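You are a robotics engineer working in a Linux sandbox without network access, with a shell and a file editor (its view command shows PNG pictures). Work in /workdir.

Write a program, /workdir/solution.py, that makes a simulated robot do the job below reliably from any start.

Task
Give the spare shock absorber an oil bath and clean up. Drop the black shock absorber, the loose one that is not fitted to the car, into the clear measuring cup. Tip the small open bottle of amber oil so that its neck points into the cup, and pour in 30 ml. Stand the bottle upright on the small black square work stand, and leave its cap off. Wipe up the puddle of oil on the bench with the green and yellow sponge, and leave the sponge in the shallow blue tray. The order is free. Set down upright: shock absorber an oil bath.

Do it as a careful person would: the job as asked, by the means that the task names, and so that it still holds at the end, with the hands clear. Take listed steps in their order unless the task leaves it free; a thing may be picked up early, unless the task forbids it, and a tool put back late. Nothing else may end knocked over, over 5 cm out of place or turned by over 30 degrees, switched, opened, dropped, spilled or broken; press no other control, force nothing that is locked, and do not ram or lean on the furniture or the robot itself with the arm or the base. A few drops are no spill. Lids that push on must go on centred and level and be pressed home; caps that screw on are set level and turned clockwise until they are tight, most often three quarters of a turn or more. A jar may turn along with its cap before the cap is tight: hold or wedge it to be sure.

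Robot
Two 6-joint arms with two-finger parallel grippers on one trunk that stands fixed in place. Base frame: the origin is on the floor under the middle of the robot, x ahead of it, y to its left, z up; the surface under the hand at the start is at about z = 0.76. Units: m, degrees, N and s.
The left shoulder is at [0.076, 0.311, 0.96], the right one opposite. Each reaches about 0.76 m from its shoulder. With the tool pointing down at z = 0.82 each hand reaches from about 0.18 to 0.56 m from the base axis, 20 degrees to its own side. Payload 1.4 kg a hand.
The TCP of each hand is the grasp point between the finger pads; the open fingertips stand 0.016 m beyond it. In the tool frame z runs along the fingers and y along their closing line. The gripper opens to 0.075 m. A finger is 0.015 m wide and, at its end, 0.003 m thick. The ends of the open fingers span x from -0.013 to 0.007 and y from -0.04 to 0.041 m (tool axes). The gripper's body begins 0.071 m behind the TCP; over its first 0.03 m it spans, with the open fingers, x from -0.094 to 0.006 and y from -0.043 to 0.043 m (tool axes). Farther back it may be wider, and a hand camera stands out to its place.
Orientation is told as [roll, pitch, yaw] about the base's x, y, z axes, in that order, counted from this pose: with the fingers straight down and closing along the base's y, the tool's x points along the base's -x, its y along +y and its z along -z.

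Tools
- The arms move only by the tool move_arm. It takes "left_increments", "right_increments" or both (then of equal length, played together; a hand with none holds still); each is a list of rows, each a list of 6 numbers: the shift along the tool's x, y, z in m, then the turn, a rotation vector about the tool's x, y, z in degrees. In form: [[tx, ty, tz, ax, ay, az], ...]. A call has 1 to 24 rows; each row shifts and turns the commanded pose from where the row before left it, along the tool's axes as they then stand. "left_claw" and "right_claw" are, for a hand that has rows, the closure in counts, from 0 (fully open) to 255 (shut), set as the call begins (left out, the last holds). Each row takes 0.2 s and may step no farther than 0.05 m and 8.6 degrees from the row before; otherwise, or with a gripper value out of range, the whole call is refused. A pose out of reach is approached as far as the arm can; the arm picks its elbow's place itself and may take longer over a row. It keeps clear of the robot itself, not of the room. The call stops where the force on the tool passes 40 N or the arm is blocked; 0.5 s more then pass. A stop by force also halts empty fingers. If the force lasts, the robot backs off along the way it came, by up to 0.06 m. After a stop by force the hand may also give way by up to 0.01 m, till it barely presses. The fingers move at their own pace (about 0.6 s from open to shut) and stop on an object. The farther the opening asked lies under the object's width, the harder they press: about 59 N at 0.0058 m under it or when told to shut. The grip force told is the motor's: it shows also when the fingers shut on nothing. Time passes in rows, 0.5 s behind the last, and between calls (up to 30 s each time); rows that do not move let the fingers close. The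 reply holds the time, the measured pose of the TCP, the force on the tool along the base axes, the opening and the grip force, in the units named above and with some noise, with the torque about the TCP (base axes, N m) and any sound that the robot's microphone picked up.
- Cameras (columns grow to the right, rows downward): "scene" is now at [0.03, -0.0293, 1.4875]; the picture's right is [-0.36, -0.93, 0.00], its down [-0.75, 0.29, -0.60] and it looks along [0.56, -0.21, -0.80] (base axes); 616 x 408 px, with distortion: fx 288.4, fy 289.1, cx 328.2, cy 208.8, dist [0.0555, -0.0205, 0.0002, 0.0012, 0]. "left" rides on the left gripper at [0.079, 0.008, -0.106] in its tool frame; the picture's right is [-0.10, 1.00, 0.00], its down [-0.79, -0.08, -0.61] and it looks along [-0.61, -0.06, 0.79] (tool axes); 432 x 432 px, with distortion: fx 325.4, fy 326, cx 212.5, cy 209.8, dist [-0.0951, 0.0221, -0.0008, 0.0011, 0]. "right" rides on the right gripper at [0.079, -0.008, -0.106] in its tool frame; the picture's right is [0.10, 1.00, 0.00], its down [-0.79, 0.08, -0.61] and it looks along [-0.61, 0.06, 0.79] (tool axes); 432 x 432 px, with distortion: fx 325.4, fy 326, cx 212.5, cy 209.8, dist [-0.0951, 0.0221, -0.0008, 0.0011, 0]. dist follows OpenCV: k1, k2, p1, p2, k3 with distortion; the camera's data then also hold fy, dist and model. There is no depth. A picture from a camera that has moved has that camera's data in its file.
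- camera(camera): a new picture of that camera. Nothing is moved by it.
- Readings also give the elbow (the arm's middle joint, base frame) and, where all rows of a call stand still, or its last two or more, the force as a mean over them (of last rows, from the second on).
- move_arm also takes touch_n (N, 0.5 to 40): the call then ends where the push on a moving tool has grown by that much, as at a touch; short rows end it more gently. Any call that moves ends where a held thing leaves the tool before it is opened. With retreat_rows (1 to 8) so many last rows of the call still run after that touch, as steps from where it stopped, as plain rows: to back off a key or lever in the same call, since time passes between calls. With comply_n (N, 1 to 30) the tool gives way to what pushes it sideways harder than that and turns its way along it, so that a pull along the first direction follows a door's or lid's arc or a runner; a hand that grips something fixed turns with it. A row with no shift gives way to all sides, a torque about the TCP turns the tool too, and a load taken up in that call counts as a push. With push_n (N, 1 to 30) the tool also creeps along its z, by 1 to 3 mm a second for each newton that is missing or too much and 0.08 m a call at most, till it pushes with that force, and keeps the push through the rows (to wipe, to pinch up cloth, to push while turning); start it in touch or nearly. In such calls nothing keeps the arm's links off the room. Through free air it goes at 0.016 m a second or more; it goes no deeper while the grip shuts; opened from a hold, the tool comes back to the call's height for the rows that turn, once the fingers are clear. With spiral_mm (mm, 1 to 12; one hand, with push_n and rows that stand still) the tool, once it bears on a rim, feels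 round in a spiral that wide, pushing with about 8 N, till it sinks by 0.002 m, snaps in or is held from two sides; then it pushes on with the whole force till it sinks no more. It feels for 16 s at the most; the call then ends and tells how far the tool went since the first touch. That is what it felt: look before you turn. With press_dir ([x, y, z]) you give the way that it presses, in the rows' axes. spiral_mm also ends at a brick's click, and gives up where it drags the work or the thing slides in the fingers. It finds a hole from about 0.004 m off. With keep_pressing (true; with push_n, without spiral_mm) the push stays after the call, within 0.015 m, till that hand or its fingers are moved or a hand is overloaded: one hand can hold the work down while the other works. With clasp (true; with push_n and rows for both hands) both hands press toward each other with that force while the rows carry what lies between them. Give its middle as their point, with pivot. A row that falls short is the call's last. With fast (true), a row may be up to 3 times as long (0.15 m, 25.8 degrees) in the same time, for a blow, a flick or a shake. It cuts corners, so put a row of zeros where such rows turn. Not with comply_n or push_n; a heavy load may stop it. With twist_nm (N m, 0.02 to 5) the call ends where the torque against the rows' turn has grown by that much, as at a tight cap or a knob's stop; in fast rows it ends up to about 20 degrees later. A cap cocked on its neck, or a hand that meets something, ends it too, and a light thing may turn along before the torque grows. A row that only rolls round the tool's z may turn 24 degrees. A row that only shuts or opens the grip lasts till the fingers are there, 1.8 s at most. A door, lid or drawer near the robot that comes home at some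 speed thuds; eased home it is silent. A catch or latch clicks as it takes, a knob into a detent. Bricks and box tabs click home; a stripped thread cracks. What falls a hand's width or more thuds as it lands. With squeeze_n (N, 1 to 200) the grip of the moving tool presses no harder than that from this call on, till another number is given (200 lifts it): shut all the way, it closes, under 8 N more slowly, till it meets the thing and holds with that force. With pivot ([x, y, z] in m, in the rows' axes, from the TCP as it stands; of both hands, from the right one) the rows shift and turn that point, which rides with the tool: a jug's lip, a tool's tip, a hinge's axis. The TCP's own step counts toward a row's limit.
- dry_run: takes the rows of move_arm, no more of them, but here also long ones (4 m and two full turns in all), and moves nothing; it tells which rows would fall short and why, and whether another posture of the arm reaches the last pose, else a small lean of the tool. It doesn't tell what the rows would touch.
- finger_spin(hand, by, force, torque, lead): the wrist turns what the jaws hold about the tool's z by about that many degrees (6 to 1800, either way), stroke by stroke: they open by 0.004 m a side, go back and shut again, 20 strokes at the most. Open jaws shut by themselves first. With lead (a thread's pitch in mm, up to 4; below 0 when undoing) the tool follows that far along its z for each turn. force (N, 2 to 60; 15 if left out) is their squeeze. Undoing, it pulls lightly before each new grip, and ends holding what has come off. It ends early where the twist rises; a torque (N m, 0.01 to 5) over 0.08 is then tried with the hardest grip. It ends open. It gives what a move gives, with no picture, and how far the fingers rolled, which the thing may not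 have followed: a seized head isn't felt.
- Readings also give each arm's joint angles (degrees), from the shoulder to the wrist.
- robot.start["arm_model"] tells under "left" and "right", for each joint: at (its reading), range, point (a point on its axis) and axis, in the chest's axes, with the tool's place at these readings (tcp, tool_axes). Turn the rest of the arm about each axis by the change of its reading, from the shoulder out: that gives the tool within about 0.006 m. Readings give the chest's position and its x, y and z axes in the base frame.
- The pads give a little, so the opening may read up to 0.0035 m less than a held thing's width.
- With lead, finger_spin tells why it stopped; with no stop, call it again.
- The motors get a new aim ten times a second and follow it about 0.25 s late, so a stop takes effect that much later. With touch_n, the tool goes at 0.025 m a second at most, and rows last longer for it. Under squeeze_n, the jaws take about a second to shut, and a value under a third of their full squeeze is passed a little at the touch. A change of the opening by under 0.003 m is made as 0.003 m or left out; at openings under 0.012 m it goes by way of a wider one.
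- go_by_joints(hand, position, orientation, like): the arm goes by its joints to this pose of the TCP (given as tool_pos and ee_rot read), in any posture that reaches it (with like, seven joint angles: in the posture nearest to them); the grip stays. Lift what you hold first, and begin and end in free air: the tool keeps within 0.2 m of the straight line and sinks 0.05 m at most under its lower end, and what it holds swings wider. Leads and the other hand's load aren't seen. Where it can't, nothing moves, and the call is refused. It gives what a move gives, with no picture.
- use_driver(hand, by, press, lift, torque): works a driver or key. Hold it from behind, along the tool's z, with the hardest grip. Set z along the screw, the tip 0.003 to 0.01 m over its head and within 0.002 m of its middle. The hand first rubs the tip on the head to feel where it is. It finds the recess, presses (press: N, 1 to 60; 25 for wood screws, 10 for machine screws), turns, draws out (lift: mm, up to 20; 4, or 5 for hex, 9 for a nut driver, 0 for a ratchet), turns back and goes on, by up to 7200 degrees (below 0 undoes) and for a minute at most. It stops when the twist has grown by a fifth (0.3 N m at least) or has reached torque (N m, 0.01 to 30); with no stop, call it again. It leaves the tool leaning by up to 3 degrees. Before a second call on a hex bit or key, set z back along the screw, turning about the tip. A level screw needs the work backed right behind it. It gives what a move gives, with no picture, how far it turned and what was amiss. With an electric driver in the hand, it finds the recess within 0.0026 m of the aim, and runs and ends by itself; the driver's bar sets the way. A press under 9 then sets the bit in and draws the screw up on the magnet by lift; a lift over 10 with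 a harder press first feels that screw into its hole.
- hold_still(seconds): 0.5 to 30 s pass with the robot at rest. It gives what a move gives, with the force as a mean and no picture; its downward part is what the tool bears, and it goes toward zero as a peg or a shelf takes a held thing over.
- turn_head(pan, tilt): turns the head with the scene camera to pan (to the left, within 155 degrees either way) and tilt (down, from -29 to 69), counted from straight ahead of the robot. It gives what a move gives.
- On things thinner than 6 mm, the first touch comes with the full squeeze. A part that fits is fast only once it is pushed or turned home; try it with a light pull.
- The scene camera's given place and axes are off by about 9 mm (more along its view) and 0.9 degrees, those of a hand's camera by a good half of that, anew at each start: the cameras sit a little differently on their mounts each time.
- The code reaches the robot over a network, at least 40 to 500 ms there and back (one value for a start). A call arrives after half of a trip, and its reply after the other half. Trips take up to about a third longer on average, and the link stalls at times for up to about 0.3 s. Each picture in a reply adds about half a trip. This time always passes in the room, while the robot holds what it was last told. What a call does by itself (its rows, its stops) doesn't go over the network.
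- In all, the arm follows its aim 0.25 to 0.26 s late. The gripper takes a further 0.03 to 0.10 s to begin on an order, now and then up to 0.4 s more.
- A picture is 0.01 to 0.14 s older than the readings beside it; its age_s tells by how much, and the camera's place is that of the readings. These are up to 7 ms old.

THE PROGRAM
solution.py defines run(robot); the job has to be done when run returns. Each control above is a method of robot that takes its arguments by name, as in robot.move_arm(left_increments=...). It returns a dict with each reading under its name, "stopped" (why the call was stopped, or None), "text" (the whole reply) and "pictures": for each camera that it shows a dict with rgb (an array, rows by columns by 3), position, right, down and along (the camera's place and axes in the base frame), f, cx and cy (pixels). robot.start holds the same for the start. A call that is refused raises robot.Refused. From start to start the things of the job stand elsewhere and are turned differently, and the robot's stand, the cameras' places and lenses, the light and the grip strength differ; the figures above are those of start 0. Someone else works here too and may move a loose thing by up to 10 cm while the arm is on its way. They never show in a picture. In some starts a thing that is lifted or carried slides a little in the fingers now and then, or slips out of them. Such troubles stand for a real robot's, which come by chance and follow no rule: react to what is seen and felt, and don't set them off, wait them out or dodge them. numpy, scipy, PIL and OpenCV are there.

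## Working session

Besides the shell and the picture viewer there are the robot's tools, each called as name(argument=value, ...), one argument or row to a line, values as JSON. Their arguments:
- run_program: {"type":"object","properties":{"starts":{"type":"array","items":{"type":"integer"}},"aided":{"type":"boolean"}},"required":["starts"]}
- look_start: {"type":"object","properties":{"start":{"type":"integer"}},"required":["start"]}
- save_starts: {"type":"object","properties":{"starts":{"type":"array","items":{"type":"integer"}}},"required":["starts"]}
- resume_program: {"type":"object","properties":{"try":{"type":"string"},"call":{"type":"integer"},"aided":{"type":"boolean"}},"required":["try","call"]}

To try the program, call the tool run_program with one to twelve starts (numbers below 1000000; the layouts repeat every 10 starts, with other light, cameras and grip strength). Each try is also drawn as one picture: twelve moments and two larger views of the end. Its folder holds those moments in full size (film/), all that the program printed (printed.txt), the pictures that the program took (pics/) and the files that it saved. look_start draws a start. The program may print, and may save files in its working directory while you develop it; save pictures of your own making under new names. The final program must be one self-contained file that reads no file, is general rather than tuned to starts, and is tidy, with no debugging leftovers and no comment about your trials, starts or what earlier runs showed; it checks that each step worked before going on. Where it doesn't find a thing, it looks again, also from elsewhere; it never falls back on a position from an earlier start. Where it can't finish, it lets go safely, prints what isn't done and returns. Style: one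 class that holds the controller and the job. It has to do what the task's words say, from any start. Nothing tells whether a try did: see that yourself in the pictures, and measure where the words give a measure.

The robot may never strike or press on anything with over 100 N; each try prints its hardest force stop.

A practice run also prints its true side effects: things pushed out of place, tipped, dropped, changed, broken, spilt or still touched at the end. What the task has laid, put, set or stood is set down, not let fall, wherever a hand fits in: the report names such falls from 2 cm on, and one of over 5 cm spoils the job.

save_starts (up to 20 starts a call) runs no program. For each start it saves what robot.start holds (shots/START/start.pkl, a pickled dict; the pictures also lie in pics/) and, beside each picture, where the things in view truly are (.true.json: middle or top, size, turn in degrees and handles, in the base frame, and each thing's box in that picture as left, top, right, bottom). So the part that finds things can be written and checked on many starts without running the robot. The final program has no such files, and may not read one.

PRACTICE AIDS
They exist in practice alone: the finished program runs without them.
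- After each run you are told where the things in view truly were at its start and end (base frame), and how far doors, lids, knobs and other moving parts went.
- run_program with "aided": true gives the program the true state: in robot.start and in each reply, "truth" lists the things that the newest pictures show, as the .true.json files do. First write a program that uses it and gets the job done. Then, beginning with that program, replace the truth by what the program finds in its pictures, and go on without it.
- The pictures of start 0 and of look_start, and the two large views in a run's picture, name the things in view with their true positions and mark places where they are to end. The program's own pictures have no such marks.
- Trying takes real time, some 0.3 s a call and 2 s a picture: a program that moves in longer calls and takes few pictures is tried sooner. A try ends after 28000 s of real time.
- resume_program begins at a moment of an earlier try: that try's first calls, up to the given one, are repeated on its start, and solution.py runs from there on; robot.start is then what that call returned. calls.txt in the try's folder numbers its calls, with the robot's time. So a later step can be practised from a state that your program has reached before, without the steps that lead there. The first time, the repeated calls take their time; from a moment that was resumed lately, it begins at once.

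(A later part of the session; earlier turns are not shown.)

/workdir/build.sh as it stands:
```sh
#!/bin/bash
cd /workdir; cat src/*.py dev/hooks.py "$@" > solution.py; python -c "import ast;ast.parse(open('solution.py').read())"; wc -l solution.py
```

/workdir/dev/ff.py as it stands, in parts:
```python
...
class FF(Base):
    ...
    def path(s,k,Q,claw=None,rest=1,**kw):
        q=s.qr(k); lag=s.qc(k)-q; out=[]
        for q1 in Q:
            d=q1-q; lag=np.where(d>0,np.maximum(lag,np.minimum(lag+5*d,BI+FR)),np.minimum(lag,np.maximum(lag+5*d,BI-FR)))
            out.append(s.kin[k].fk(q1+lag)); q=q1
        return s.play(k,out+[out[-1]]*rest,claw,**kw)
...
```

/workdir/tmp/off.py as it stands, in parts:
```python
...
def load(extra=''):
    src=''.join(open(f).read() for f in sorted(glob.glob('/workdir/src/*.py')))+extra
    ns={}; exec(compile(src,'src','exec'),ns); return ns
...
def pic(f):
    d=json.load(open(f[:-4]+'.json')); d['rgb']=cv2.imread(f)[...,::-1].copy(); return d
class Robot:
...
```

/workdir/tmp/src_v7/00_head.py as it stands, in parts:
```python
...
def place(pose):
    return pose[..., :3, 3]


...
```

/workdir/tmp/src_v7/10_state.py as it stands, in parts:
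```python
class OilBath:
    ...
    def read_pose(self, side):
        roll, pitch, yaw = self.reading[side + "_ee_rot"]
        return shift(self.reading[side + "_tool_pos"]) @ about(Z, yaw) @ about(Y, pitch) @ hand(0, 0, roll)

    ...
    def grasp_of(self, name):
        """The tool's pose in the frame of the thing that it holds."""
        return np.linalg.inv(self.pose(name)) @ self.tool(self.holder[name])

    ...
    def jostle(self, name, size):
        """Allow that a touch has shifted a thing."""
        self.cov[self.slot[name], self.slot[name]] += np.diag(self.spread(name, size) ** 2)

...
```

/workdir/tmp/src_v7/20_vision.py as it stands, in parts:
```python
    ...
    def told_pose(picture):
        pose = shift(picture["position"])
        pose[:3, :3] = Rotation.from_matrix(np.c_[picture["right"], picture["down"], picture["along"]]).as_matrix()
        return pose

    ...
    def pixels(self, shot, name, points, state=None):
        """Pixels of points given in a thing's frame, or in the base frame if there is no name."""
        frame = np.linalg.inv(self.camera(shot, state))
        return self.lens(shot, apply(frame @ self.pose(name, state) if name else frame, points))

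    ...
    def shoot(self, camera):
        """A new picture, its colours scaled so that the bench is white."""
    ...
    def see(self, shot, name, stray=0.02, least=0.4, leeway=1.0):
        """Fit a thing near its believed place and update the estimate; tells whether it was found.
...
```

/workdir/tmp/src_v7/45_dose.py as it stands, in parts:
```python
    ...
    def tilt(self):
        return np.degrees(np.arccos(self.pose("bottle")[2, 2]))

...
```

run_program(
  starts=[220,221,222,223,224,225,226,227,228,229],
)

```text
start 220: the program ran to its end; ended at 292 s after 166 calls; force stops 0; side effects: none; picture: runs/048_start220/film.png
truly, at the start (base frame, m): shock absorber middle [0.368, 0.114, 0.768], turned 28.0 degrees; measuring cup middle [0.504, 0.145, 0.79], turned 62.0 degrees; shock oil bottle middle [0.584, -0.058, 0.814], turned -125.0 degrees; car work stand top [0.62, 0.1, 0.81], turned 180.0 degrees; sponge middle [0.422, -0.133, 0.776]; parts tray middle [0.564, -0.188, 0.77], turned 76.0 degrees; car work stand middle [0.62, 0.1, 0.785], turned -90.0 degrees
truly, at the end (base frame, m): shock absorber middle [0.518, 0.141, 0.793], turned -172.0 degrees; measuring cup middle [0.508, 0.143, 0.79], turned 62.0 degrees; shock oil bottle middle [0.618, 0.097, 0.864], turned -80.0 degrees; car work stand top [0.62, 0.1, 0.81], turned 180.0 degrees; sponge middle [0.565, -0.197, 0.78]; parts tray middle [0.564, -0.197, 0.77], turned 77.0 degrees
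truly, parts that move: front left car wheel turns from 0 (shut) to 360 (open) degrees: -0 at the start, -0 to -0 on the way, -0 at the end; front suspension arm turns from 0 (shut) to 6 (open) degrees: -0 at the start, -0 to -0 on the way, -0 at the end; front suspension arm turns from 0 (shut) to 6 (open) degrees: -0 at the start, -0 to -0 on the way, -0 at the end; front right car wheel turns from 0 (shut) to 360 (open) degrees: -0 at the start, -0 to -0 on the way, -0 at the end; right steering hub turns from -18 (shut) to 18 (open) degrees: -0 at the start, -0 to -0 on the way, -0 at the end; left steering hub turns from -18 (shut) to 18 (open) degrees: -0 at the start, -0 to -0 on the way, -0 at the end; charger mode dial turns from 0 (shut) to 120 (open) degrees: 0 at the start, 0 to 0 on the way, 0 at the end; charger start key slides from 0 (shut) to 2 (open) mm: -0 at the start, -0 to -0 on the way, -0 at the end
The cup was last measured at 30.3 ml of oil.

start 221: the program ran to its end; ended at 278 s after 170 calls; force stops 0; side effects: none; picture: runs/048_start221/film.png
truly, at the start (base frame, m): shock absorber middle [0.545, 0.268, 0.768], turned -149.0 degrees; measuring cup middle [0.442, 0.188, 0.79], turned 85.0 degrees; shock oil bottle middle [0.62, 0.008, 0.814], turned 174.0 degrees; car work stand top [0.67, 0.15, 0.81], turned -180.0 degrees; sponge middle [0.434, -0.069, 0.776]; parts tray middle [0.593, -0.101, 0.77], turned -51.0 degrees; motor wire middle [0.701, -0.362, 0.762], turned -80.0 degrees; solder reel middle [0.715, -0.456, 0.772], turned -90.0 degrees; battery pack middle [0.705, -0.12, 0.771], turned -94.0 degrees; electric motor middle [0.805, -0.27, 0.787], turned -90.0 degrees; electric motor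 middle [0.805, -0.33, 0.787], turned -90.0 degrees; battery pack middle [0.775, -0.11, 0.771], turned -87.0 degrees
truly, at the end (base frame, m): shock absorber middle [0.459, 0.184, 0.794], turned -175.0 degrees; measuring cup middle [0.449, 0.187, 0.79], turned 85.0 degrees; shock oil bottle middle [0.671, 0.147, 0.864], turned -174.0 degrees; car work stand top [0.67, 0.15, 0.81], turned 180.0 degrees; sponge middle [0.588, -0.096, 0.78]; parts tray middle [0.586, -0.098, 0.77], turned -51.0 degrees
truly, parts that move: front left car wheel turns from 0 (shut) to 360 (open) degrees: -0 at the start, -0 to -0 on the way, -0 at the end; front suspension arm turns from 0 (shut) to 6 (open) degrees: -0 at the start, -0 to -0 on the way, -0 at the end; front suspension arm turns from 0 (shut) to 6 (open) degrees: -0 at the start, -0 to -0 on the way, -0 at the end; front right car wheel turns from 0 (shut) to 360 (open) degrees: -0 at the start, -0 to -0 on the way, -0 at the end; right steering hub turns from -18 (shut) to 18 (open) degrees: -0 at the start, -0 to -0 on the way, -0 at the end; left steering hub turns from -18 (shut) to 18 (open) degrees: -0 at the start, -0 to -0 on the way, -0 at the end; charger mode dial turns from 0 (shut) to 120 (open) degrees: 0 at the start, 0 to 0 on the way, 0 at the end; front suspension arm turns from 0 (shut) to 6 (open) degrees: -0 at the start, -0 to -0 on the way, -0 at the end
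The cup was last measured at 29.1 ml of oil.

start 222: the program ran to its end; ended at 326 s after 166 calls; force stops 0; side effects: none; picture: runs/048_start222/film.png
truly, at the start (base frame, m): shock absorber middle [0.506, 0.197, 0.768], turned -7.0 degrees; measuring cup middle [0.558, 0.275, 0.79], turned 0.0 degrees; shock oil bottle middle [0.575, -0.028, 0.814], turned 178.0 degrees; car work stand top [0.67, 0.1, 0.81], turned 180.0 degrees; sponge middle [0.421, -0.134, 0.776]; parts tray middle [0.549, -0.167, 0.77], turned -51.0 degrees
truly, at the end (base frame, m): shock absorber middle [0.568, 0.274, 0.788], turned -170.0 degrees; measuring cup middle [0.566, 0.275, 0.79], turned -1.0 degrees; shock oil bottle middle [0.667, 0.098, 0.864], turned -155.0 degrees; car work stand top [0.67, 0.1, 0.81], turned 180.0 degrees; sponge middle [0.544, -0.159, 0.78]; parts tray middle [0.543, -0.16, 0.77], turned -51.0 degrees
truly, parts that move: front left car wheel turns from 0 (shut) to 360 (open) degrees: -0 at the start, -0 to -0 on the way, -0 at the end; front suspension arm turns from 0 (shut) to 6 (open) degrees: -0 at the start, -0 to -0 on the way, -0 at the end; front suspension arm turns from 0 (shut) to 6 (open) degrees: -0 at the start, -0 to -0 on the way, -0 at the end; front right car wheel turns from 0 (shut) to 360 (open) degrees: -0 at the start, -0 to -0 on the way, -0 at the end; right steering hub turns from -18 (shut) to 18 (open) degrees: -0 at the start, -0 to -0 on the way, -0 at the end; left steering hub turns from -18 (shut) to 18 (open) degrees: -0 at the start, -0 to -0 on the way, -0 at the end; motor shaft turns from 0 (shut) to 360 (open) degrees: 0 at the start, 0 to 0 on the way, 0 at the end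; front suspension arm turns from 0 (shut) to 6 (open) degrees: -0 at the start, -0 to -0 on the way, -0 at the end
The cup was last measured at 29.6 ml of oil.

start 223: the program ran to its end; ended at 242 s after 146 calls; force stops 0; side effects: none; picture: runs/048_start223/film.png
truly, at the start (base frame, m): shock absorber middle [0.381, 0.145, 0.768], turned 108.0 degrees; measuring cup middle [0.497, 0.216, 0.79], turned -168.0 degrees; shock oil bottle middle [0.521, 0.111, 0.814], turned -24.0 degrees; car work stand top [0.62, 0.1, 0.81], turned 180.0 degrees; sponge middle [0.428, -0.181, 0.776]; parts tray middle [0.555, -0.15, 0.77], turned -167.0 degrees; car work stand middle [0.62, 0.1, 0.785], turned -90.0 degrees
truly, at the end (base frame, m): shock absorber middle [0.509, 0.215, 0.794], turned 21.0 degrees; measuring cup middle [0.497, 0.216, 0.79], turned -168.0 degrees; shock oil bottle middle [0.616, 0.102, 0.864], turned -66.0 degrees; car work stand top [0.62, 0.1, 0.81], turned 180.0 degrees; sponge middle [0.549, -0.153, 0.782]; parts tray middle [0.549, -0.151, 0.77], turned -168.0 degrees
truly, parts that move: front left car wheel turns from 0 (shut) to 360 (open) degrees: -0 at the start, -0 to -0 on the way, -0 at the end; front suspension arm turns from 0 (shut) to 6 (open) degrees: -0 at the start, -0 to -0 on the way, -0 at the end; front suspension arm turns from 0 (shut) to 6 (open) degrees: -0 at the start, -0 to -0 on the way, -0 at the end; front right car wheel turns from 0 (shut) to 360 (open) degrees: -0 at the start, -0 to -0 on the way, -0 at the end; left steering hub turns from -18 (shut) to 18 (open) degrees: -0 at the start, -0 to -0 on the way, -0 at the end; right steering hub turns from -18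 (shut) to 18 (open) degrees: -0 at the start, -0 to -0 on the way, -0 at the end; charger mode dial turns from 0 (shut) to 120 (open) degrees: 0 at the start, 0 to 0 on the way, 0 at the end; charger start key slides from 0 (shut) to 2 (open) mm: -0 at the start, -0 to -0 on the way, -0 at the end
The cup was last measured at 29.5 ml of oil.

start 224: the program ran to its end; ended at 372 s after 170 calls; force stops 0; side effects: none; picture: runs/048_start224/film.png
truly, at the start (base frame, m): shock absorber middle [0.467, 0.166, 0.768], turned 20.0 degrees; measuring cup middle [0.585, 0.138, 0.79], turned -154.0 degrees; shock oil bottle middle [0.64, -0.057, 0.814], turned -15.0 degrees; car work stand top [0.72, 0.05, 0.81], turned 180.0 degrees; sponge middle [0.466, -0.14, 0.776]; parts tray middle [0.621, -0.187, 0.77], turned 110.0 degrees
truly, at the end (base frame, m): shock absorber middle [0.597, 0.134, 0.794], turned -169.0 degrees; measuring cup middle [0.588, 0.137, 0.79], turned -153.0 degrees; shock oil bottle middle [0.707, 0.053, 0.864], turned 14.0 degrees; car work stand top [0.72, 0.05, 0.81], turned 180.0 degrees; sponge middle [0.624, -0.199, 0.78]; parts tray middle [0.622, -0.2, 0.77], turned 114.0 degrees
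truly, parts that move: front left car wheel turns from 0 (shut) to 360 (open) degrees: -0 at the start, -0 to -0 on the way, -0 at the end; front suspension arm turns from 0 (shut) to 6 (open) degrees: -0 at the start, -0 to -0 on the way, -0 at the end; front suspension arm turns from 0 (shut) to 6 (open) degrees: -0 at the start, -0 to -0 on the way, -0 at the end; right steering hub turns from -18 (shut) to 18 (open) degrees: -0 at the start, -0 to -0 on the way, -0 at the end; front right car wheel turns from 0 (shut) to 360 (open) degrees: -0 at the start, -0 to -0 on the way, -0 at the end; left steering hub turns from -18 (shut) to 18 (open) degrees: -0 at the start, -0 to -0 on the way, -0 at the end; charger mode dial turns from 0 (shut) to 120 (open) degrees: 0 at the start, 0 to 0 on the way, 0 at the end; front suspension arm turns from 0 (shut) to 6 (open) degrees: -0 at the start, -0 to -0 on the way, -0 at the end
The cup was last measured at 30.2 ml of oil.

start 225: the program ran to its end; ended at 300 s after 165 calls; force stops 0; side effects: none; picture: runs/048_start225/film.png
truly, at the start (base frame, m): shock absorber middle [0.473, 0.273, 0.768], turned -126.0 degrees; measuring cup middle [0.614, 0.314, 0.79], turned 127.0 degrees; shock oil bottle middle [0.655, 0.027, 0.814], turned -92.0 degrees; car work stand top [0.72, 0.15, 0.81], turned 180.0 degrees; sponge middle [0.547, -0.027, 0.776]; parts tray middle [0.632, -0.148, 0.77], turned 164.0 degrees; motor wire middle [0.751, -0.362, 0.762], turned -80.0 degrees; solder reel middle [0.765, -0.456, 0.772], turned -90.0 degrees; motor wire middle [0.786, -0.362, 0.762], turned -90.0 degrees; battery pack middle [0.755, -0.12, 0.771], turned -94.0 degrees
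truly, at the end (base frame, m): shock absorber middle [0.629, 0.314, 0.793], turned -16.0 degrees; measuring cup middle [0.619, 0.313, 0.79], turned 127.0 degrees; shock oil bottle middle [0.722, 0.151, 0.864], turned -80.0 degrees; car work stand top [0.72, 0.15, 0.81], turned -180.0 degrees; sponge middle [0.628, -0.136, 0.781]; parts tray middle [0.628, -0.138, 0.77], turned 163.0 degrees
truly, parts that move: front left car wheel turns from 0 (shut) to 360 (open) degrees: -0 at the start, -0 to -0 on the way, -0 at the end; front suspension arm turns from 0 (shut) to 6 (open) degrees: -0 at the start, -0 to -0 on the way, -0 at the end; front suspension arm turns from 0 (shut) to 6 (open) degrees: -0 at the start, -0 to -0 on the way, -0 at the end; front right car wheel turns from 0 (shut) to 360 (open) degrees: -0 at the start, -0 to -0 on the way, -0 at the end; right steering hub turns from -18 (shut) to 18 (open) degrees: -0 at the start, -0 to -0 on the way, -0 at the end; kitchen scale tare button slides from 0 (shut) to 2 (open) mm: -0 at the start, -0 to -0 on the way, -0 at the end; left steering hub turns from -18 (shut) to 18 (open) degrees: -0 at the start, -0 to -0 on the way, -0 at the end; charger mode dial turns from 0 (shut) to 120 (open) degrees: 0 at the start, 0 to 0 on the way, 0 at the end
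bathe_shock: the shock is not where it was expected
The cup was last measured at 29.8 ml of oil.

start 226: the program ran to its end; ended at 392 s after 236 calls; force stops 1, the hardest at 40 N; side effects: none; picture: runs/048_start226/film.png
truly, at the start (base frame, m): shock absorber middle [0.466, 0.08, 0.768], turned -9.0 degrees; measuring cup middle [0.569, 0.163, 0.79], turned 62.0 degrees; shock oil bottle middle [0.652, -0.041, 0.814], turned 143.0 degrees; car work stand top [0.72, 0.05, 0.81], turned 180.0 degrees; sponge middle [0.482, -0.202, 0.776]; parts tray middle [0.653, -0.199, 0.77], turned 38.0 degrees
truly, at the end (base frame, m): shock absorber middle [0.578, 0.16, 0.792], turned 6.0 degrees; measuring cup middle [0.569, 0.163, 0.79], turned 62.0 degrees; shock oil bottle middle [0.716, 0.051, 0.864], turned 109.0 degrees; car work stand top [0.72, 0.05, 0.81], turned -180.0 degrees; sponge middle [0.65, -0.206, 0.78]; parts tray middle [0.649, -0.204, 0.77], turned 41.0 degrees
truly, parts that move: front left car wheel turns from 0 (shut) to 360 (open) degrees: -0 at the start, -0 to -0 on the way, -0 at the end; front suspension arm turns from 0 (shut) to 6 (open) degrees: -0 at the start, -0 to -0 on the way, -0 at the end; front suspension arm turns from 0 (shut) to 6 (open) degrees: -0 at the start, -0 to -0 on the way, -0 at the end; right steering hub turns from -18 (shut) to 18 (open) degrees: -0 at the start, -0 to -0 on the way, -0 at the end; front right car wheel turns from 0 (shut) to 360 (open) degrees: -0 at the start, -0 to -0 on the way, -0 at the end; kitchen scale tare button slides from 0 (shut) to 2 (open) mm: -0 at the start, -0 to -0 on the way, -0 at the end; left steering hub turns from -18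 (shut) to 18 (open) degrees: -0 at the start, -0 to -0 on the way, -0 at the end; charger mode dial turns from 0 (shut) to 120 (open) degrees: 0 at the start, 0 to 0 on the way, 0 at the end
pour: the bottle slipped from the fingers
stand_bottle: there is no free way to reach the stand
stand_bottle: there is no free way to reach the stand
put_back: the left arm was stopped: stopped in row 15 (left hand): the arm was blocked; the commanded pose is now the measured one
stand_bottle: there is no free way to reach the stand
stand_bottle: there is no free way to reach the stand
put_back: the left arm was stopped: stopped in row 1 (left hand): the force on the tool passed its limit at 40 N (the readings are from after the stop); the commanded pose is now the measured one
The cup was last measured at 30.0 ml of oil.

start 227: the program ran to its end; ended at 269 s after 144 calls; force stops 0; side effects: none; picture: runs/048_start227/film.png
truly, at the start (base frame, m): shock absorber middle [0.379, 0.201, 0.768], turned 53.0 degrees; measuring cup middle [0.49, 0.159, 0.79], turned -122.0 degrees; shock oil bottle middle [0.508, -0.114, 0.814], turned -109.0 degrees; car work stand top [0.62, 0.1, 0.81], turned 180.0 degrees; sponge middle [0.389, -0.087, 0.776]; parts tray middle [0.458, -0.22, 0.77], turned -108.0 degrees; car work stand middle [0.62, 0.1, 0.785], turned -90.0 degrees
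truly, at the end (base frame, m): shock absorber middle [0.506, 0.154, 0.794], turned -169.0 degrees; measuring cup middle [0.495, 0.158, 0.79], turned -125.0 degrees; shock oil bottle middle [0.617, 0.097, 0.864], turned -54.0 degrees; car work stand top [0.62, 0.1, 0.81], turned 180.0 degrees; sponge middle [0.46, -0.229, 0.78]; parts tray middle [0.459, -0.228, 0.77], turned -108.0 degrees
truly, parts that move: front left car wheel turns from 0 (shut) to 360 (open) degrees: -0 at the start, -0 to -0 on the way, -0 at the end; left steering hub turns from -18 (shut) to 18 (open) degrees: -0 at the start, -0 to -0 on the way, -0 at the end; front suspension arm turns from 0 (shut) to 6 (open) degrees: -0 at the start, -0 to -0 on the way, -0 at the end; front suspension arm turns from 0 (shut) to 6 (open) degrees: -0 at the start, -0 to -0 on the way, -0 at the end; right steering hub turns from -18 (shut) to 18 (open) degrees: -0 at the start, -0 to -0 on the way, -0 at the end; front right car wheel turns from 0 (shut) to 360 (open) degrees: -0 at the start, -0 to -0 on the way, -0 at the end; charger mode dial turns from 0 (shut) to 120 (open) degrees: 0 at the start, 0 to 0 on the way, 0 at the end; charger start key slides from 0 (shut) to 2 (open) mm: -0 at the start, -0 to -0 on the way, -0 at the end
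The cup was last measured at 29.8 ml of oil.

start 228: the program ran to its end; ended at 242 s after 149 calls; force stops 0; side effects: none; picture: runs/048_start228/film.png
truly, at the start (base frame, m): shock absorber middle [0.387, 0.299, 0.768], turned -100.0 degrees; measuring cup middle [0.494, 0.248, 0.79], turned -74.0 degrees; shock oil bottle middle [0.565, 0.025, 0.814], turned -147.0 degrees; car work stand top [0.62, 0.15, 0.81], turned 180.0 degrees; sponge middle [0.436, -0.04, 0.776]; parts tray middle [0.52, -0.2, 0.77], turned -157.0 degrees; motor wire middle [0.651, -0.362, 0.762], turned -80.0 degrees; motor wire middle [0.686, -0.362, 0.762], turned -90.0 degrees; battery pack middle [0.655, -0.12, 0.771], turned -94.0 degrees; electric motor middle [0.755, -0.27, 0.787], turned -90.0 degrees; electric motor middle [0.755, -0.33, 0.787], turned -90.0 degrees; battery pack middle [0.725, -0.11, 0.771], turned -87.0 degrees; car work stand middle [0.62, 0.15, 0.785], turned -90.0 degrees; oil bottle cap middle [0.66, 0.03, 0.768], turned -90.0 degrees; white-rimmed spare wheel middle [0.66, -0.63, 0.774], turned -90.0 degrees
truly, at the end (base frame, m): shock absorber middle [0.508, 0.248, 0.793], turned 30.0 degrees; measuring cup middle [0.496, 0.248, 0.79], turned -74.0 degrees; shock oil bottle middle [0.621, 0.149, 0.864], turned -122.0 degrees; car work stand top [0.62, 0.15, 0.81], turned 180.0 degrees; sponge middle [0.513, -0.198, 0.78]; parts tray middle [0.513, -0.199, 0.77], turned -158.0 degrees
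truly, parts that move: front left car wheel turns from 0 (shut) to 360 (open) degrees: -0 at the start, -0 to -0 on the way, -0 at the end; left steering hub turns from -18 (shut) to 18 (open) degrees: -0 at the start, -0 to -0 on the way, -0 at the end; front suspension arm turns from 0 (shut) to 6 (open) degrees: -0 at the start, -0 to -0 on the way, -0 at the end; front suspension arm turns from 0 (shut) to 6 (open) degrees: -0 at the start, -0 to -0 on the way, -0 at the end; right steering hub turns from -18 (shut) to 18 (open) degrees: -0 at the start, -0 to -0 on the way, -0 at the end; front right car wheel turns from 0 (shut) to 360 (open) degrees: -0 at the start, -0 to -0 on the way, -0 at the end; charger mode dial turns from 0 (shut) to 120 (open) degrees: 0 at the start, 0 to 0 on the way, 0 at the end; front suspension arm turns from 0 (shut) to 6 (open) degrees: -0 at the start, -0 to -0 on the way, -0 at the end
The cup was last measured at 30.0 ml of oil.

start 229: the program ran to its end; ended at 313 s after 166 calls; force stops 0; side effects: none; picture: runs/048_start229/film.png
truly, at the start (base frame, m): shock absorber middle [0.436, 0.103, 0.768], turned -36.0 degrees; measuring cup middle [0.537, 0.173, 0.79], turned 72.0 degrees; shock oil bottle middle [0.635, -0.054, 0.814], turned -162.0 degrees; car work stand top [0.67, 0.05, 0.81], turned 180.0 degrees; sponge middle [0.426, -0.165, 0.776]; parts tray middle [0.592, -0.305, 0.77], turned 67.0 degrees
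truly, at the end (base frame, m): shock absorber middle [0.548, 0.172, 0.793], turned 28.0 degrees; measuring cup middle [0.537, 0.173, 0.79], turned 72.0 degrees; shock oil bottle middle [0.666, 0.051, 0.864], turned 176.0 degrees; car work stand top [0.67, 0.05, 0.81], turned 180.0 degrees; sponge middle [0.59, -0.315, 0.781]; parts tray middle [0.588, -0.314, 0.77], turned 67.0 degrees
truly, parts that move: front left car wheel turns from 0 (shut) to 360 (open) degrees: -0 at the start, -0 to -0 on the way, -0 at the end; left steering hub turns from -18 (shut) to 18 (open) degrees: -0 at the start, -0 to -0 on the way, -0 at the end; front suspension arm turns from 0 (shut) to 6 (open) degrees: -0 at the start, -0 to -0 on the way, -0 at the end; front suspension arm turns from 0 (shut) to 6 (open) degrees: -0 at the start, -0 to -0 on the way, -0 at the end; front right car wheel turns from 0 (shut) to 360 (open) degrees: -0 at the start, -0 to -0 on the way, -0 at the end; right steering hub turns from -18 (shut) to 18 (open) degrees: -0 at the start, -0 to -0 on the way, -0 at the end; charger mode dial turns from 0 (shut) to 120 (open) degrees: 0 at the start, 0 to 0 on the way, 0 at the end; charger start key slides from 0 (shut) to 2 (open) mm: -0 at the start, -0 to -0 on the way, -0 at the end
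The cup was last measured at 29.9 ml of oil.
```

```bash
cd /workdir; cut -c1-150 runs/048_start226/calls.txt | sed -n '95,205p' | cut -c1-110; ls runs/048_start226/pics/*.png | xargs -n1 basename | tr '\n' ' '
```

```text
95 174.5 s camera
96 174.7 s camera
97 178.4 s move_arm
98 178.5 s camera
99 178.7 s camera
100 180.6 s move_arm
101 180.7 s camera
102 180.9 s camera
103 183.0 s move_arm
104 183.1 s camera
105 183.2 s camera
106 185.4 s move_arm
107 185.4 s camera
108 185.6 s camera
109 187.7 s move_arm
110 187.8 s camera
111 187.9 s camera
112 190.0 s move_arm
113 190.1 s camera
114 190.3 s camera
115 192.4 s move_arm
116 192.4 s camera
117 192.6 s camera
118 194.7 s move_arm
119 194.8 s camera
120 195.0 s camera
121 196.9 s move_arm
122 196.9 s camera
123 197.2 s camera
124 198.9 s move_arm
125 198.9 s camera
126 199.1 s camera
127 200.8 s move_arm
128 200.9 s camera
129 201.1 s camera
130 202.7 s move_arm
131 202.8 s camera
132 206.5 s move_arm
133 210.9 s move_arm
134 216.3 s move_arm
135 217.7 s move_arm
136 218.8 s turn_head
137 218.8 s camera
138 224.3 s move_arm
139 225.7 s move_arm
140 230.3 s move_arm
141 231.3 s move_arm
142 232.2 s move_arm
143 233.2 s move_arm
144 237.3 s move_arm
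145 242.7 s move_arm
146 244.1 s move_arm
147 245.1 s turn_head
148 245.2 s camera
149 246.4 s turn_head
150 246.5 s camera
151 252.0 s move_arm
152 253.1 s move_arm
153 257.5 s move_arm
154 258.5 s move_arm
155 259.5 s move_arm
156 260.5 s move_arm
157 264.4 s move_arm
158 265.4 s move_arm
159 266.2 s move_arm
160 268.0 s move_arm
161 273.4 s move_arm
162 274.1 s move_arm
163 275.2 s turn_head
164 275.3 s camera
165 280.0 s move_arm
166 280.1 s camera
167 283.4 s move_arm
168 283.5 s camera
169 285.4 s move_arm
170 285.5 s camera
171 287.4 s move_arm
172 288.4 s move_arm
173 290.8 s move_arm
174 292.6 s move_arm
175 292.6 s camera
176 295.4 s move_arm
177 295.4 s camera
178 297.8 s move_arm
179 297.8 s camera
180 299.9 s move_arm
181 300.9 s move_arm
182 301.9 s move_arm
183 302.9 s move_arm
184 304.9 s move_arm
185 306.7 s move_arm
186 309.3 s move_arm
187 309.3 s camera
188 311.3 s move_arm
189 316.1 s move_arm
190 317.1 s turn_head
191 317.2 s camera
192 321.6 s move_arm
193 321.6 s camera
194 322.8 s move_arm
195 326.2 s move_arm
196 326.2 s camera
197 329.2 s move_arm
198 331.8 s move_arm
199 333.6 s move_arm
200 333.6 s camera
201 338.8 s move_arm
202 340.3 s move_arm
203 341.3 s move_arm
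204 342.3 s move_arm
205 343.3 s move_arm
000_left.png 000_right.png 000_scene.png 005_scene.png 008_left.png 010_left.png 013_left.png 017_right.png 019_right.png 022_right.png 024_right.png 029_right.png 037_right.png 041_scene.png 043_right.png 047_right.png 056_right.png 061_scene.png 063_right.png 073_right.png 078_scene.png 080_left.png 083_left.png 085_left.png 091_left.png 098_scene.png 100_left.png 103_left.png 105_left.png 113_left.png 118_right.png 119_right.png 121_right.png 122_left.png 125_right.png 126_left.png 128_right.png 129_left.png 131_right.png 132_left.png 134_right.png 135_left.png 137_right.png 138_left.png 141_right.png 142_left.png 144_right.png 145_left.png 147_right.png 148_left.png 150_right.png 151_left.png 154_right.png 155_left.png 157_right.png 164_scene.png 177_scene.png 179_scene.png 195_scene.png 197_left.png 199_left.png 201_left.png 207_left.png 209_left.png 211_left.png 220_left.png 224_scene.png 226_left.png 229_left.png 233_left.png 244_left.png 247_left.png 252_left.png 254_left.png 256_left.png 258_left.png 268_left.png 272_scene.png 
```

View /workdir/runs/048_start226/film.png

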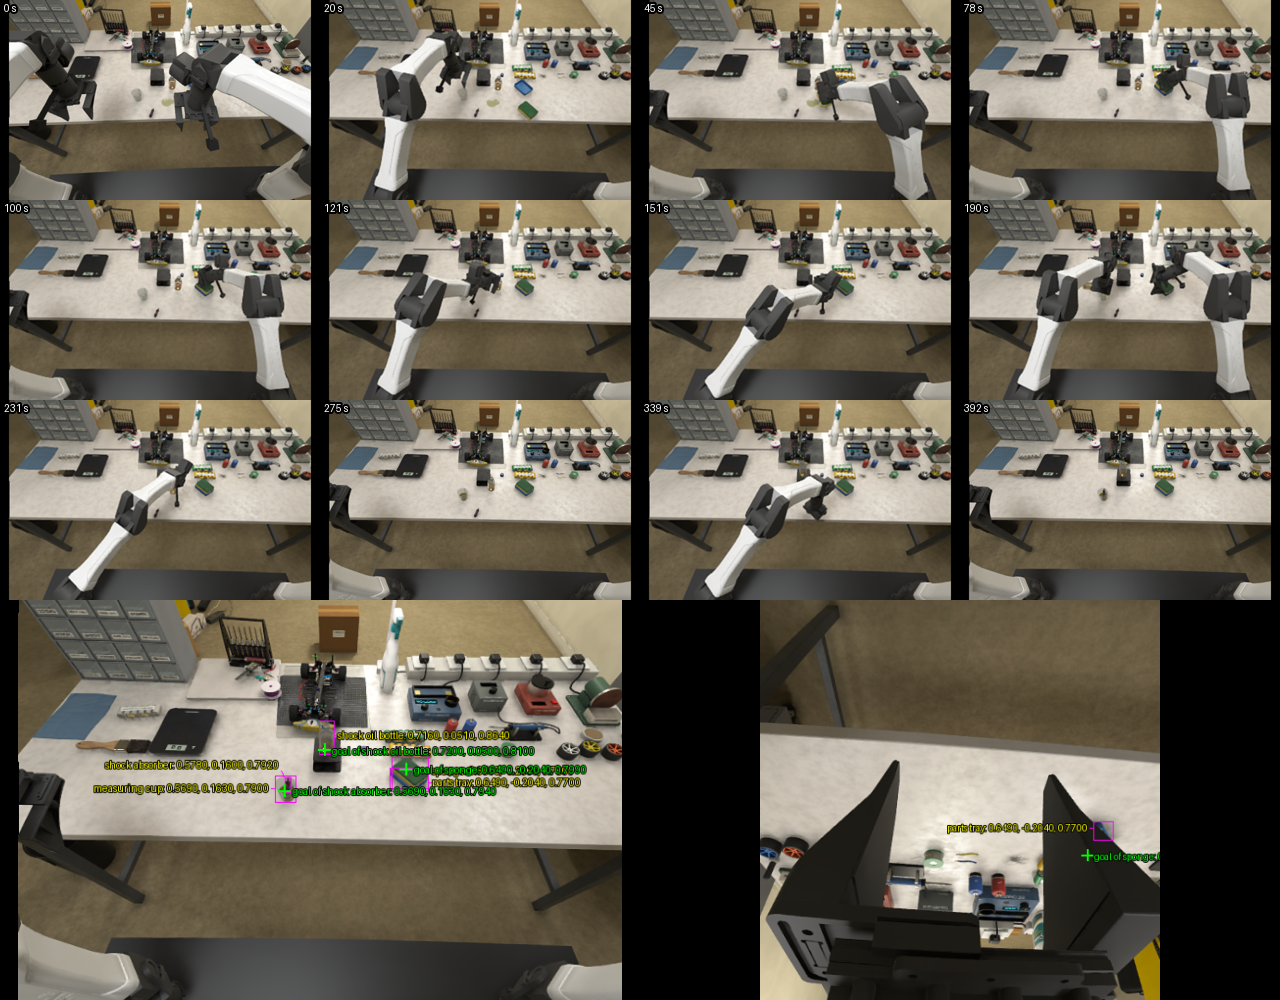

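```bash
cd /workdir && python - <<'E'
import cv2,numpy as np
names='083_left 085_left 091_left 098_scene 103_left 105_left 113_left 122_left 132_left 155_left 157_right 164_scene 179_scene 195_scene 207_left'.split()
ims=[]
for n in names:
    im=cv2.imread(f'runs/048_start226/pics/{n}.png')
    if 'scene' in n: im=im[:300,100:400] if n in('164_scene','179_scene') else im[90:290,220:420]
    im=cv2.resize(im,(330,330),interpolation=cv2.INTER_AREA); cv2.putText(im,n,(4,16),0,.55,(0,0,255),2); ims.append(im)
cv2.imwrite('tmp/a.png',np.vstack([np.hstack(ims[i:i+5]) for i in range(0,15,5)]))
E
cat tmp/mkresume.py; head -c 600 runs/048_start226/calls.txt; sed -n '60,96p' runs/048_start226/calls.txt | tr '\n' ';'
```

```text
"""mkresume.py RUN PIC -> dev/resume.py: dev job that goes on from the snapshot before picture PIC"""
import pickle,sys,base64,zlib,numpy as np
run,i=sys.argv[1],int(sys.argv[2]); L=pickle.load(open(f'/workdir/runs/{run}/log.pkl','rb'))
st=dict(L['start']); st['pictures']={c:{k:v for k,v in p.items() if k!='rgb'} for c,p in st['pictures'].items()}
cmd={}
for e in L['log']:
    if e[0]=='sent': cmd[e[1]]=e[2][-1]
    if e[0]=='shoot' and e[1]==i: sn=e[2]; break
blob=base64.b64encode(zlib.compress(pickle.dumps((st,sn,cmd)))).decode()
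open('/workdir/dev/resume.py','w').write(f'''
import base64,zlib
class Resumed(Dev):
    def __init__(s,robot):
        st,sn,cmd=pickle.loads(zlib.decompress(base64.b64decode("{blob}")))
        s.log=[]; s.info={{}}; spy=Spy(robot); spy.start=st; OilBath.__init__(s,spy); spy.truth=sn['truth']
        for k in('state','cov','anchor','holder','reading','posture','white','done','support','misses','puddle','poured'): setattr(s,k,sn[k])
        s.command=cmd
    def calibrate(s): pass
JOB=Resumed
''')
1 3.6 s move_arm
2 5.8 s move_arm
3 6.9 s turn_head
4 7.0 s camera
5 12.9 s move_arm
6 13.0 s camera
7 16.6 s move_arm
8 16.7 s camera
9 19.5 s move_arm
10 19.6 s camera
11 23.6 s move_arm
12 26.8 s move_arm
13 26.8 s camera
14 30.6 s move_arm
15 30.6 s camera
16 34.1 s move_arm
17 34.2 s camera
18 36.6 s move_arm
19 36.7 s camera
20 38.8 s move_arm
21 39.8 s move_arm
22 41.6 s move_arm
23 41.6 s camera
24 45.0 s move_arm
25 48.6 s move_arm
26 51.0 s move_arm
27 53.4 s move_arm
28 55.0 s move_arm
29 55.0 s camera
30 60.1 s move_arm
31 61.2 s turn_head
32 61.3 s camera
33 65.7 s move_arm
34 65.60 112.9 s turn_head;61 112.9 s camera;62 118.1 s move_arm;63 118.2 s camera;64 121.1 s move_arm;65 121.2 s camera;66 123.3 s move_arm;67 123.4 s camera;68 125.6 s move_arm;69 126.6 s move_arm;70 128.9 s move_arm;71 130.7 s move_arm;72 130.8 s camera;73 133.5 s move_arm;74 134.7 s move_arm;75 136.5 s move_arm;76 141.7 s move_arm;77 142.7 s turn_head;78 142.8 s camera;79 147.8 s move_arm;80 147.8 s camera;81 151.0 s move_arm;82 151.1 s camera;83 153.0 s move_arm;84 153.1 s camera;85 155.3 s move_arm;86 156.2 s move_arm;87 157.2 s move_arm;88 158.2 s move_arm;89 160.6 s move_arm;90 162.5 s move_arm;91 162.5 s camera;92 168.5 s move_arm;93 170.0 s move_arm;94 174.4 s move_arm;95 174.5 s camera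;96 174.7 s camera;
```

View /workdir/tmp/a.png

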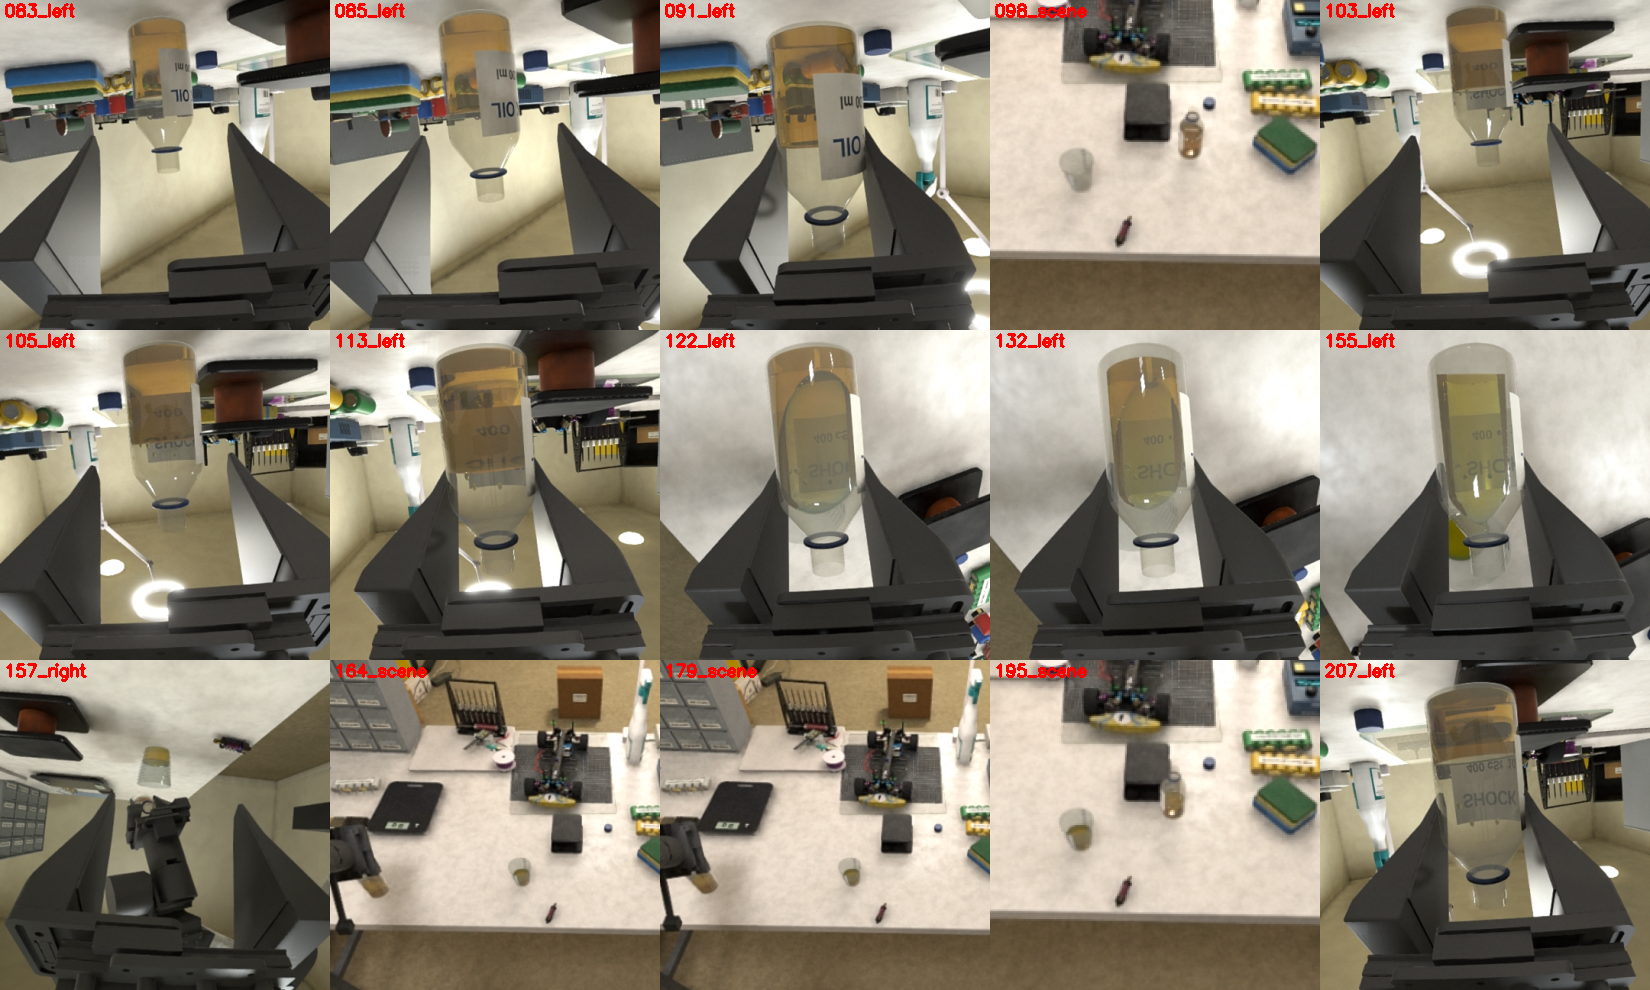

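```bash
cd /workdir && ./build.sh
```

```text
1569 solution.py
```

run_program(
  starts=[226],
  aided=true,
)

```text
start 226: the program ran to its end; ended at 274 s after 167 calls; force stops 0; side effects: none; picture: runs/049_start226/film.png
truly, at the start (base frame, m): shock absorber middle [0.466, 0.08, 0.768], turned -9.0 degrees; measuring cup middle [0.569, 0.163, 0.79], turned 62.0 degrees; shock oil bottle middle [0.652, -0.041, 0.814], turned 143.0 degrees; car work stand top [0.72, 0.05, 0.81], turned 180.0 degrees; sponge middle [0.482, -0.202, 0.776]; parts tray middle [0.653, -0.199, 0.77], turned 38.0 degrees
truly, at the end (base frame, m): shock absorber middle [0.582, 0.156, 0.794], turned -160.0 degrees; measuring cup middle [0.572, 0.161, 0.79], turned 59.0 degrees; shock oil bottle middle [0.712, 0.052, 0.864], turned 176.0 degrees; car work stand top [0.72, 0.05, 0.81], turned 180.0 degrees; sponge middle [0.652, -0.208, 0.78]; parts tray middle [0.651, -0.206, 0.77], turned 40.0 degrees
truly, parts that move: front left car wheel turns from 0 (shut) to 360 (open) degrees: -0 at the start, -0 to -0 on the way, -0 at the end; front suspension arm turns from 0 (shut) to 6 (open) degrees: -0 at the start, -0 to -0 on the way, -0 at the end; front suspension arm turns from 0 (shut) to 6 (open) degrees: -0 at the start, -0 to -0 on the way, -0 at the end; right steering hub turns from -18 (shut) to 18 (open) degrees: -0 at the start, -0 to -0 on the way, -0 at the end; front right car wheel turns from 0 (shut) to 360 (open) degrees: -0 at the start, -0 to -0 on the way, -0 at the end; kitchen scale tare button slides from 0 (shut) to 2 (open) mm: -0 at the start, -0 to -0 on the way, -0 at the end; left steering hub turns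 from -18 (shut) to 18 (open) degrees: -0 at the start, -0 to -0 on the way, -0 at the end; charger mode dial turns from 0 (shut) to 120 (open) degrees: 0 at the start, 0 to 0 on the way, 0 at the end
The cup was last measured at 30.1 ml of oil.
```

```bash
cd /workdir && awk '/== pour/{f=1} /== bathe/{f=0} f' runs/049_start226/out.txt | grep -E "bottle|==|TROUBLE|pulse|plan|STOP" | cut -c1-150
```

```text
== pour 112.1
     bottle ok q0.93 s0.56 u2.65 e(9 5 0)
     bottle ok q0.94 s0.64 u2.18 e(7 7 0)
     bottle ok q0.95 s0.13 u6.17 e(7 7 0)
  grasping bottle e(7 7 0) [0.652, -0.041, 0.814] 0 tool [ 0.6582 -0.0344  0.8193] open 0.075 [-6.7, 4.3, 1.8]
     bottle ok q0.90 s0.04 u0.71 e(7 6 3) t0/2
  pour plan -105.0 -15.0 [0.1207 0.062  0.0474 0.03   0.0184 0.023 ] 90.0 0.42 16.0 0.1155 0.0403 29.3039
     bottle ok q0.92 s0.04 u0.43 e(2 6 -3) t63/64
  pulse 69.3083 74.3083 0 0.0 0.0
     bottle ok q0.95 s0.02 u0.04 e(3 9 -1) t59/60
  pulse 74.1027 79.1027 0 0.0 0.0
     bottle ok q0.90 s0.01 u0.02 e(3 8 -1) t64/65
  pulse 79.0804 84.0804 0 0.0 0.0
     bottle ok q0.86 s0.01 u0.02 e(3 8 -1) t69/70
  pulse 84.0335 89.0335 0 3.6317 3.6317
     bottle ok q0.82 s0.00 u0.01 e(3 8 -1) t74/75
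  pulse 87.6858 95.6858 0 11.502 15.1337
     bottle ok q0.81 s0.01 u0.01 e(3 9 -0) t77/79
  pulse 91.7534 96.368 0 12.5093 27.643
     bottle ok q0.65 s0.05 u0.01 e(2 9 -2) t81/83
  pulse 92.1959 93.0959 0 1.0308 28.6737
     bottle ok q0.66 s0.07 u0.04 e(2 9 -1) t82/83
  pulse 92.6313 93.5313 0 1.4574 30.1311
== stand_bottle 169.7
     bottle ok q0.82 s0.01 u0.33 e(6 9 0) t16/17
     bottle ok q0.81 s0.01 u0.18 e(7 10 1) t1/1
  releasing bottle e(8 12 1) t0/0 [0.712, 0.052, 0.864] 0 tool [0.7204 0.0642 0.8695] open 0.0427 [-0.4, 0.3, 1.0]
     bottle ok q0.86 s0.56 u0.72 e(7 11 0)
== regroup 188.9
```

```bash
cd /workdir && cat runs/048_start226/pics/113_left.json; cat tmp/off.py; grep -n "^#" runs/049_start226/out.txt | sed -n '18,30p' | tr '\n' ' '
```

```text
{"position": [0.5129, -0.0419, 0.8337], "right": [-0.1049, 0.9891, 0.103], "down": [-0.1851, -0.1212, 0.9752], "along": [0.9771, 0.0833, 0.1959], "f": 325.4, "cx": 212.5, "cy": 209.8, "fy": 326.0, "dist": [-0.0951, 0.0221, -0.0008, 0.0011, 0], "model": "radial", "age_s": 0.032}import pickle,json,glob,sys,cv2,numpy as np
np.set_printoptions(precision=3,suppress=True,linewidth=170)
def load(extra=''):
    src=''.join(open(f).read() for f in sorted(glob.glob('/workdir/src/*.py')))+extra
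    ns={}; exec(compile(src,'src','exec'),ns); return ns
START=pickle.load(open('/workdir/runs/036_start195/log.pkl','rb'))['start']
def pic(f):
    d=json.load(open(f[:-4]+'.json')); d['rgb']=cv2.imread(f)[...,::-1].copy(); return d
class Robot:
    start=START
    def camera(s,camera): return {'pictures':{camera:s.next}}
94:#17 scene t=112.1 100:#18 left t=117.3 104:#19 left t=120.2 107:#20 left t=122.4 111:#21 left t=129.2 114:#22 right t=138.4 117:#23 right t=138.4 119:#24 right t=142.4 121:#25 left t=142.4 124:#26 right t=144.6 127:#27 left t=144.6 130:#28 right t=147.0 133:#29 left t=147.0 
```

```bash
cd /workdir && cat > tmp/b1.py <<'E'
"""b1.py: replay the in-hand fits of a final run's left pictures from a dev snapshot of the same start"""
import sys; sys.path.insert(0,'/workdir/tmp')
from off import *
from scipy.spatial.transform import Rotation
ns=load(); O=ns['OilBath']; place=ns['place']; rotvec=ns['rotvec']
L=pickle.load(open('/workdir/runs/049_start226/log.pkl','rb'))
sn=next(e[2] for e in L['log'] if e[0]=='shoot' and e[1]==21)
R=Robot(); R.start=L['start']
class J(O):
    def note(s,k,*a):
        if k=='see' and a[1]=='bottle': s.last=(a[0],a[2],a[3],a[4],a[5])
        if k=='unmoved' : s.u=a[0]
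j=J(R)
for k in('state','cov','anchor','holder','reading','posture','white','done','support','misses','puddle','poured'): setattr(j,k,sn[k])
def setpose(p):
    T=j.told_pose(p)@np.linalg.inv(j.mount['left']); M=T[:3,:3]@np.linalg.inv(ns['hand'](0)[:3,:3])
    y,pi,r=Rotation.from_matrix(M).as_euler('ZYX',degrees=True)
    j.reading=dict(j.reading,left_tool_pos=place(T),left_ee_rot=[r,pi,y]); assert np.allclose(j.read_pose('left'),T,atol=1e-3)
ims=[]
def show():
    g=np.linalg.inv(j.grasp_of('bottle')); return place(g)*1000, 'pitch %.1f side %.1f'%(np.degrees(np.arctan2(g[0,2],-g[2,2])),np.degrees(np.arcsin(g[1,2])))
print(show())
for n in '113 122 126 129 132 135 138 142 145 148 151 155'.split():
    R.next=pic(f'/workdir/runs/048_start226/pics/{n}_left.png'); setpose(R.next)
    shot=j.shoot('left'); j.jostle('bottle',.1); ok=j.see(shot,'bottle',stray=.01)
    print(n,ok,'q%.2f s%.2f u%.2f'%(j.last[3],j.last[4],j.u),show(),'tilt %.0f'%j.tilt())
    im=shot['rgb'][...,::-1].copy()
    for p in j.pixels(shot,'bottle',ns['BOTTLE']): cv2.circle(im,tuple(p.astype(int)),1,(0,0,255),-1)
    for p in j.last[2][1]: cv2.circle(im,tuple(p.astype(int)),1,(0,255,0),-1)
    ims.append(im)
cv2.imwrite('/workdir/tmp/a.png',np.hstack([ims[i] for i in (0,1,5,11)]))
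E
python tmp/b1.py
```

```text
(array([51.917,  0.008, 26.623]), 'pitch -63.0 side -0.0')
113 True q0.78 s0.03 u0.85 (array([54.058,  0.054, 26.473]), 'pitch -62.8 side -0.2') tilt 1
122 True q0.93 s0.14 u3.91 (array([54.811,  0.087, 28.056]), 'pitch -59.8 side -0.2') tilt 62
126 True q0.98 s0.04 u0.21 (array([54.875,  0.102, 28.48 ]), 'pitch -59.2 side -0.1') tilt 56
129 True q0.93 s0.23 u4.15 (array([55.502,  0.177, 29.749]), 'pitch -56.0 side -0.1') tilt 59
132 True q0.89 s0.11 u0.24 (array([55.118,  0.195, 30.436]), 'pitch -55.3 side -0.0') tilt 62
135 True q0.85 s0.09 u0.10 (array([54.563,  0.231, 31.024]), 'pitch -55.0 side -0.1') tilt 67
138 True q0.83 s0.06 u0.06 (array([54.022,  0.255, 31.507]), 'pitch -54.9 side -0.1') tilt 72
142 True q0.79 s0.04 u0.03 (array([53.619,  0.243, 31.896]), 'pitch -54.8 side -0.1') tilt 77
145 True q0.79 s1.84 u9.96 (array([51.921,  0.045, 34.062]), 'pitch -49.4 side 0.3') tilt 74
148 True q0.81 s0.89 u2.42 (array([50.761, -0.069, 35.309]), 'pitch -46.7 side 0.6') tilt 74
151 True q0.86 s1.14 u0.67 (array([48.869, -0.248, 36.846]), 'pitch -46.4 side 0.8') tilt 74
155 True q0.87 s0.89 u0.50 (array([47.116, -0.477, 38.314]), 'pitch -46.1 side 0.8') tilt 74
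```

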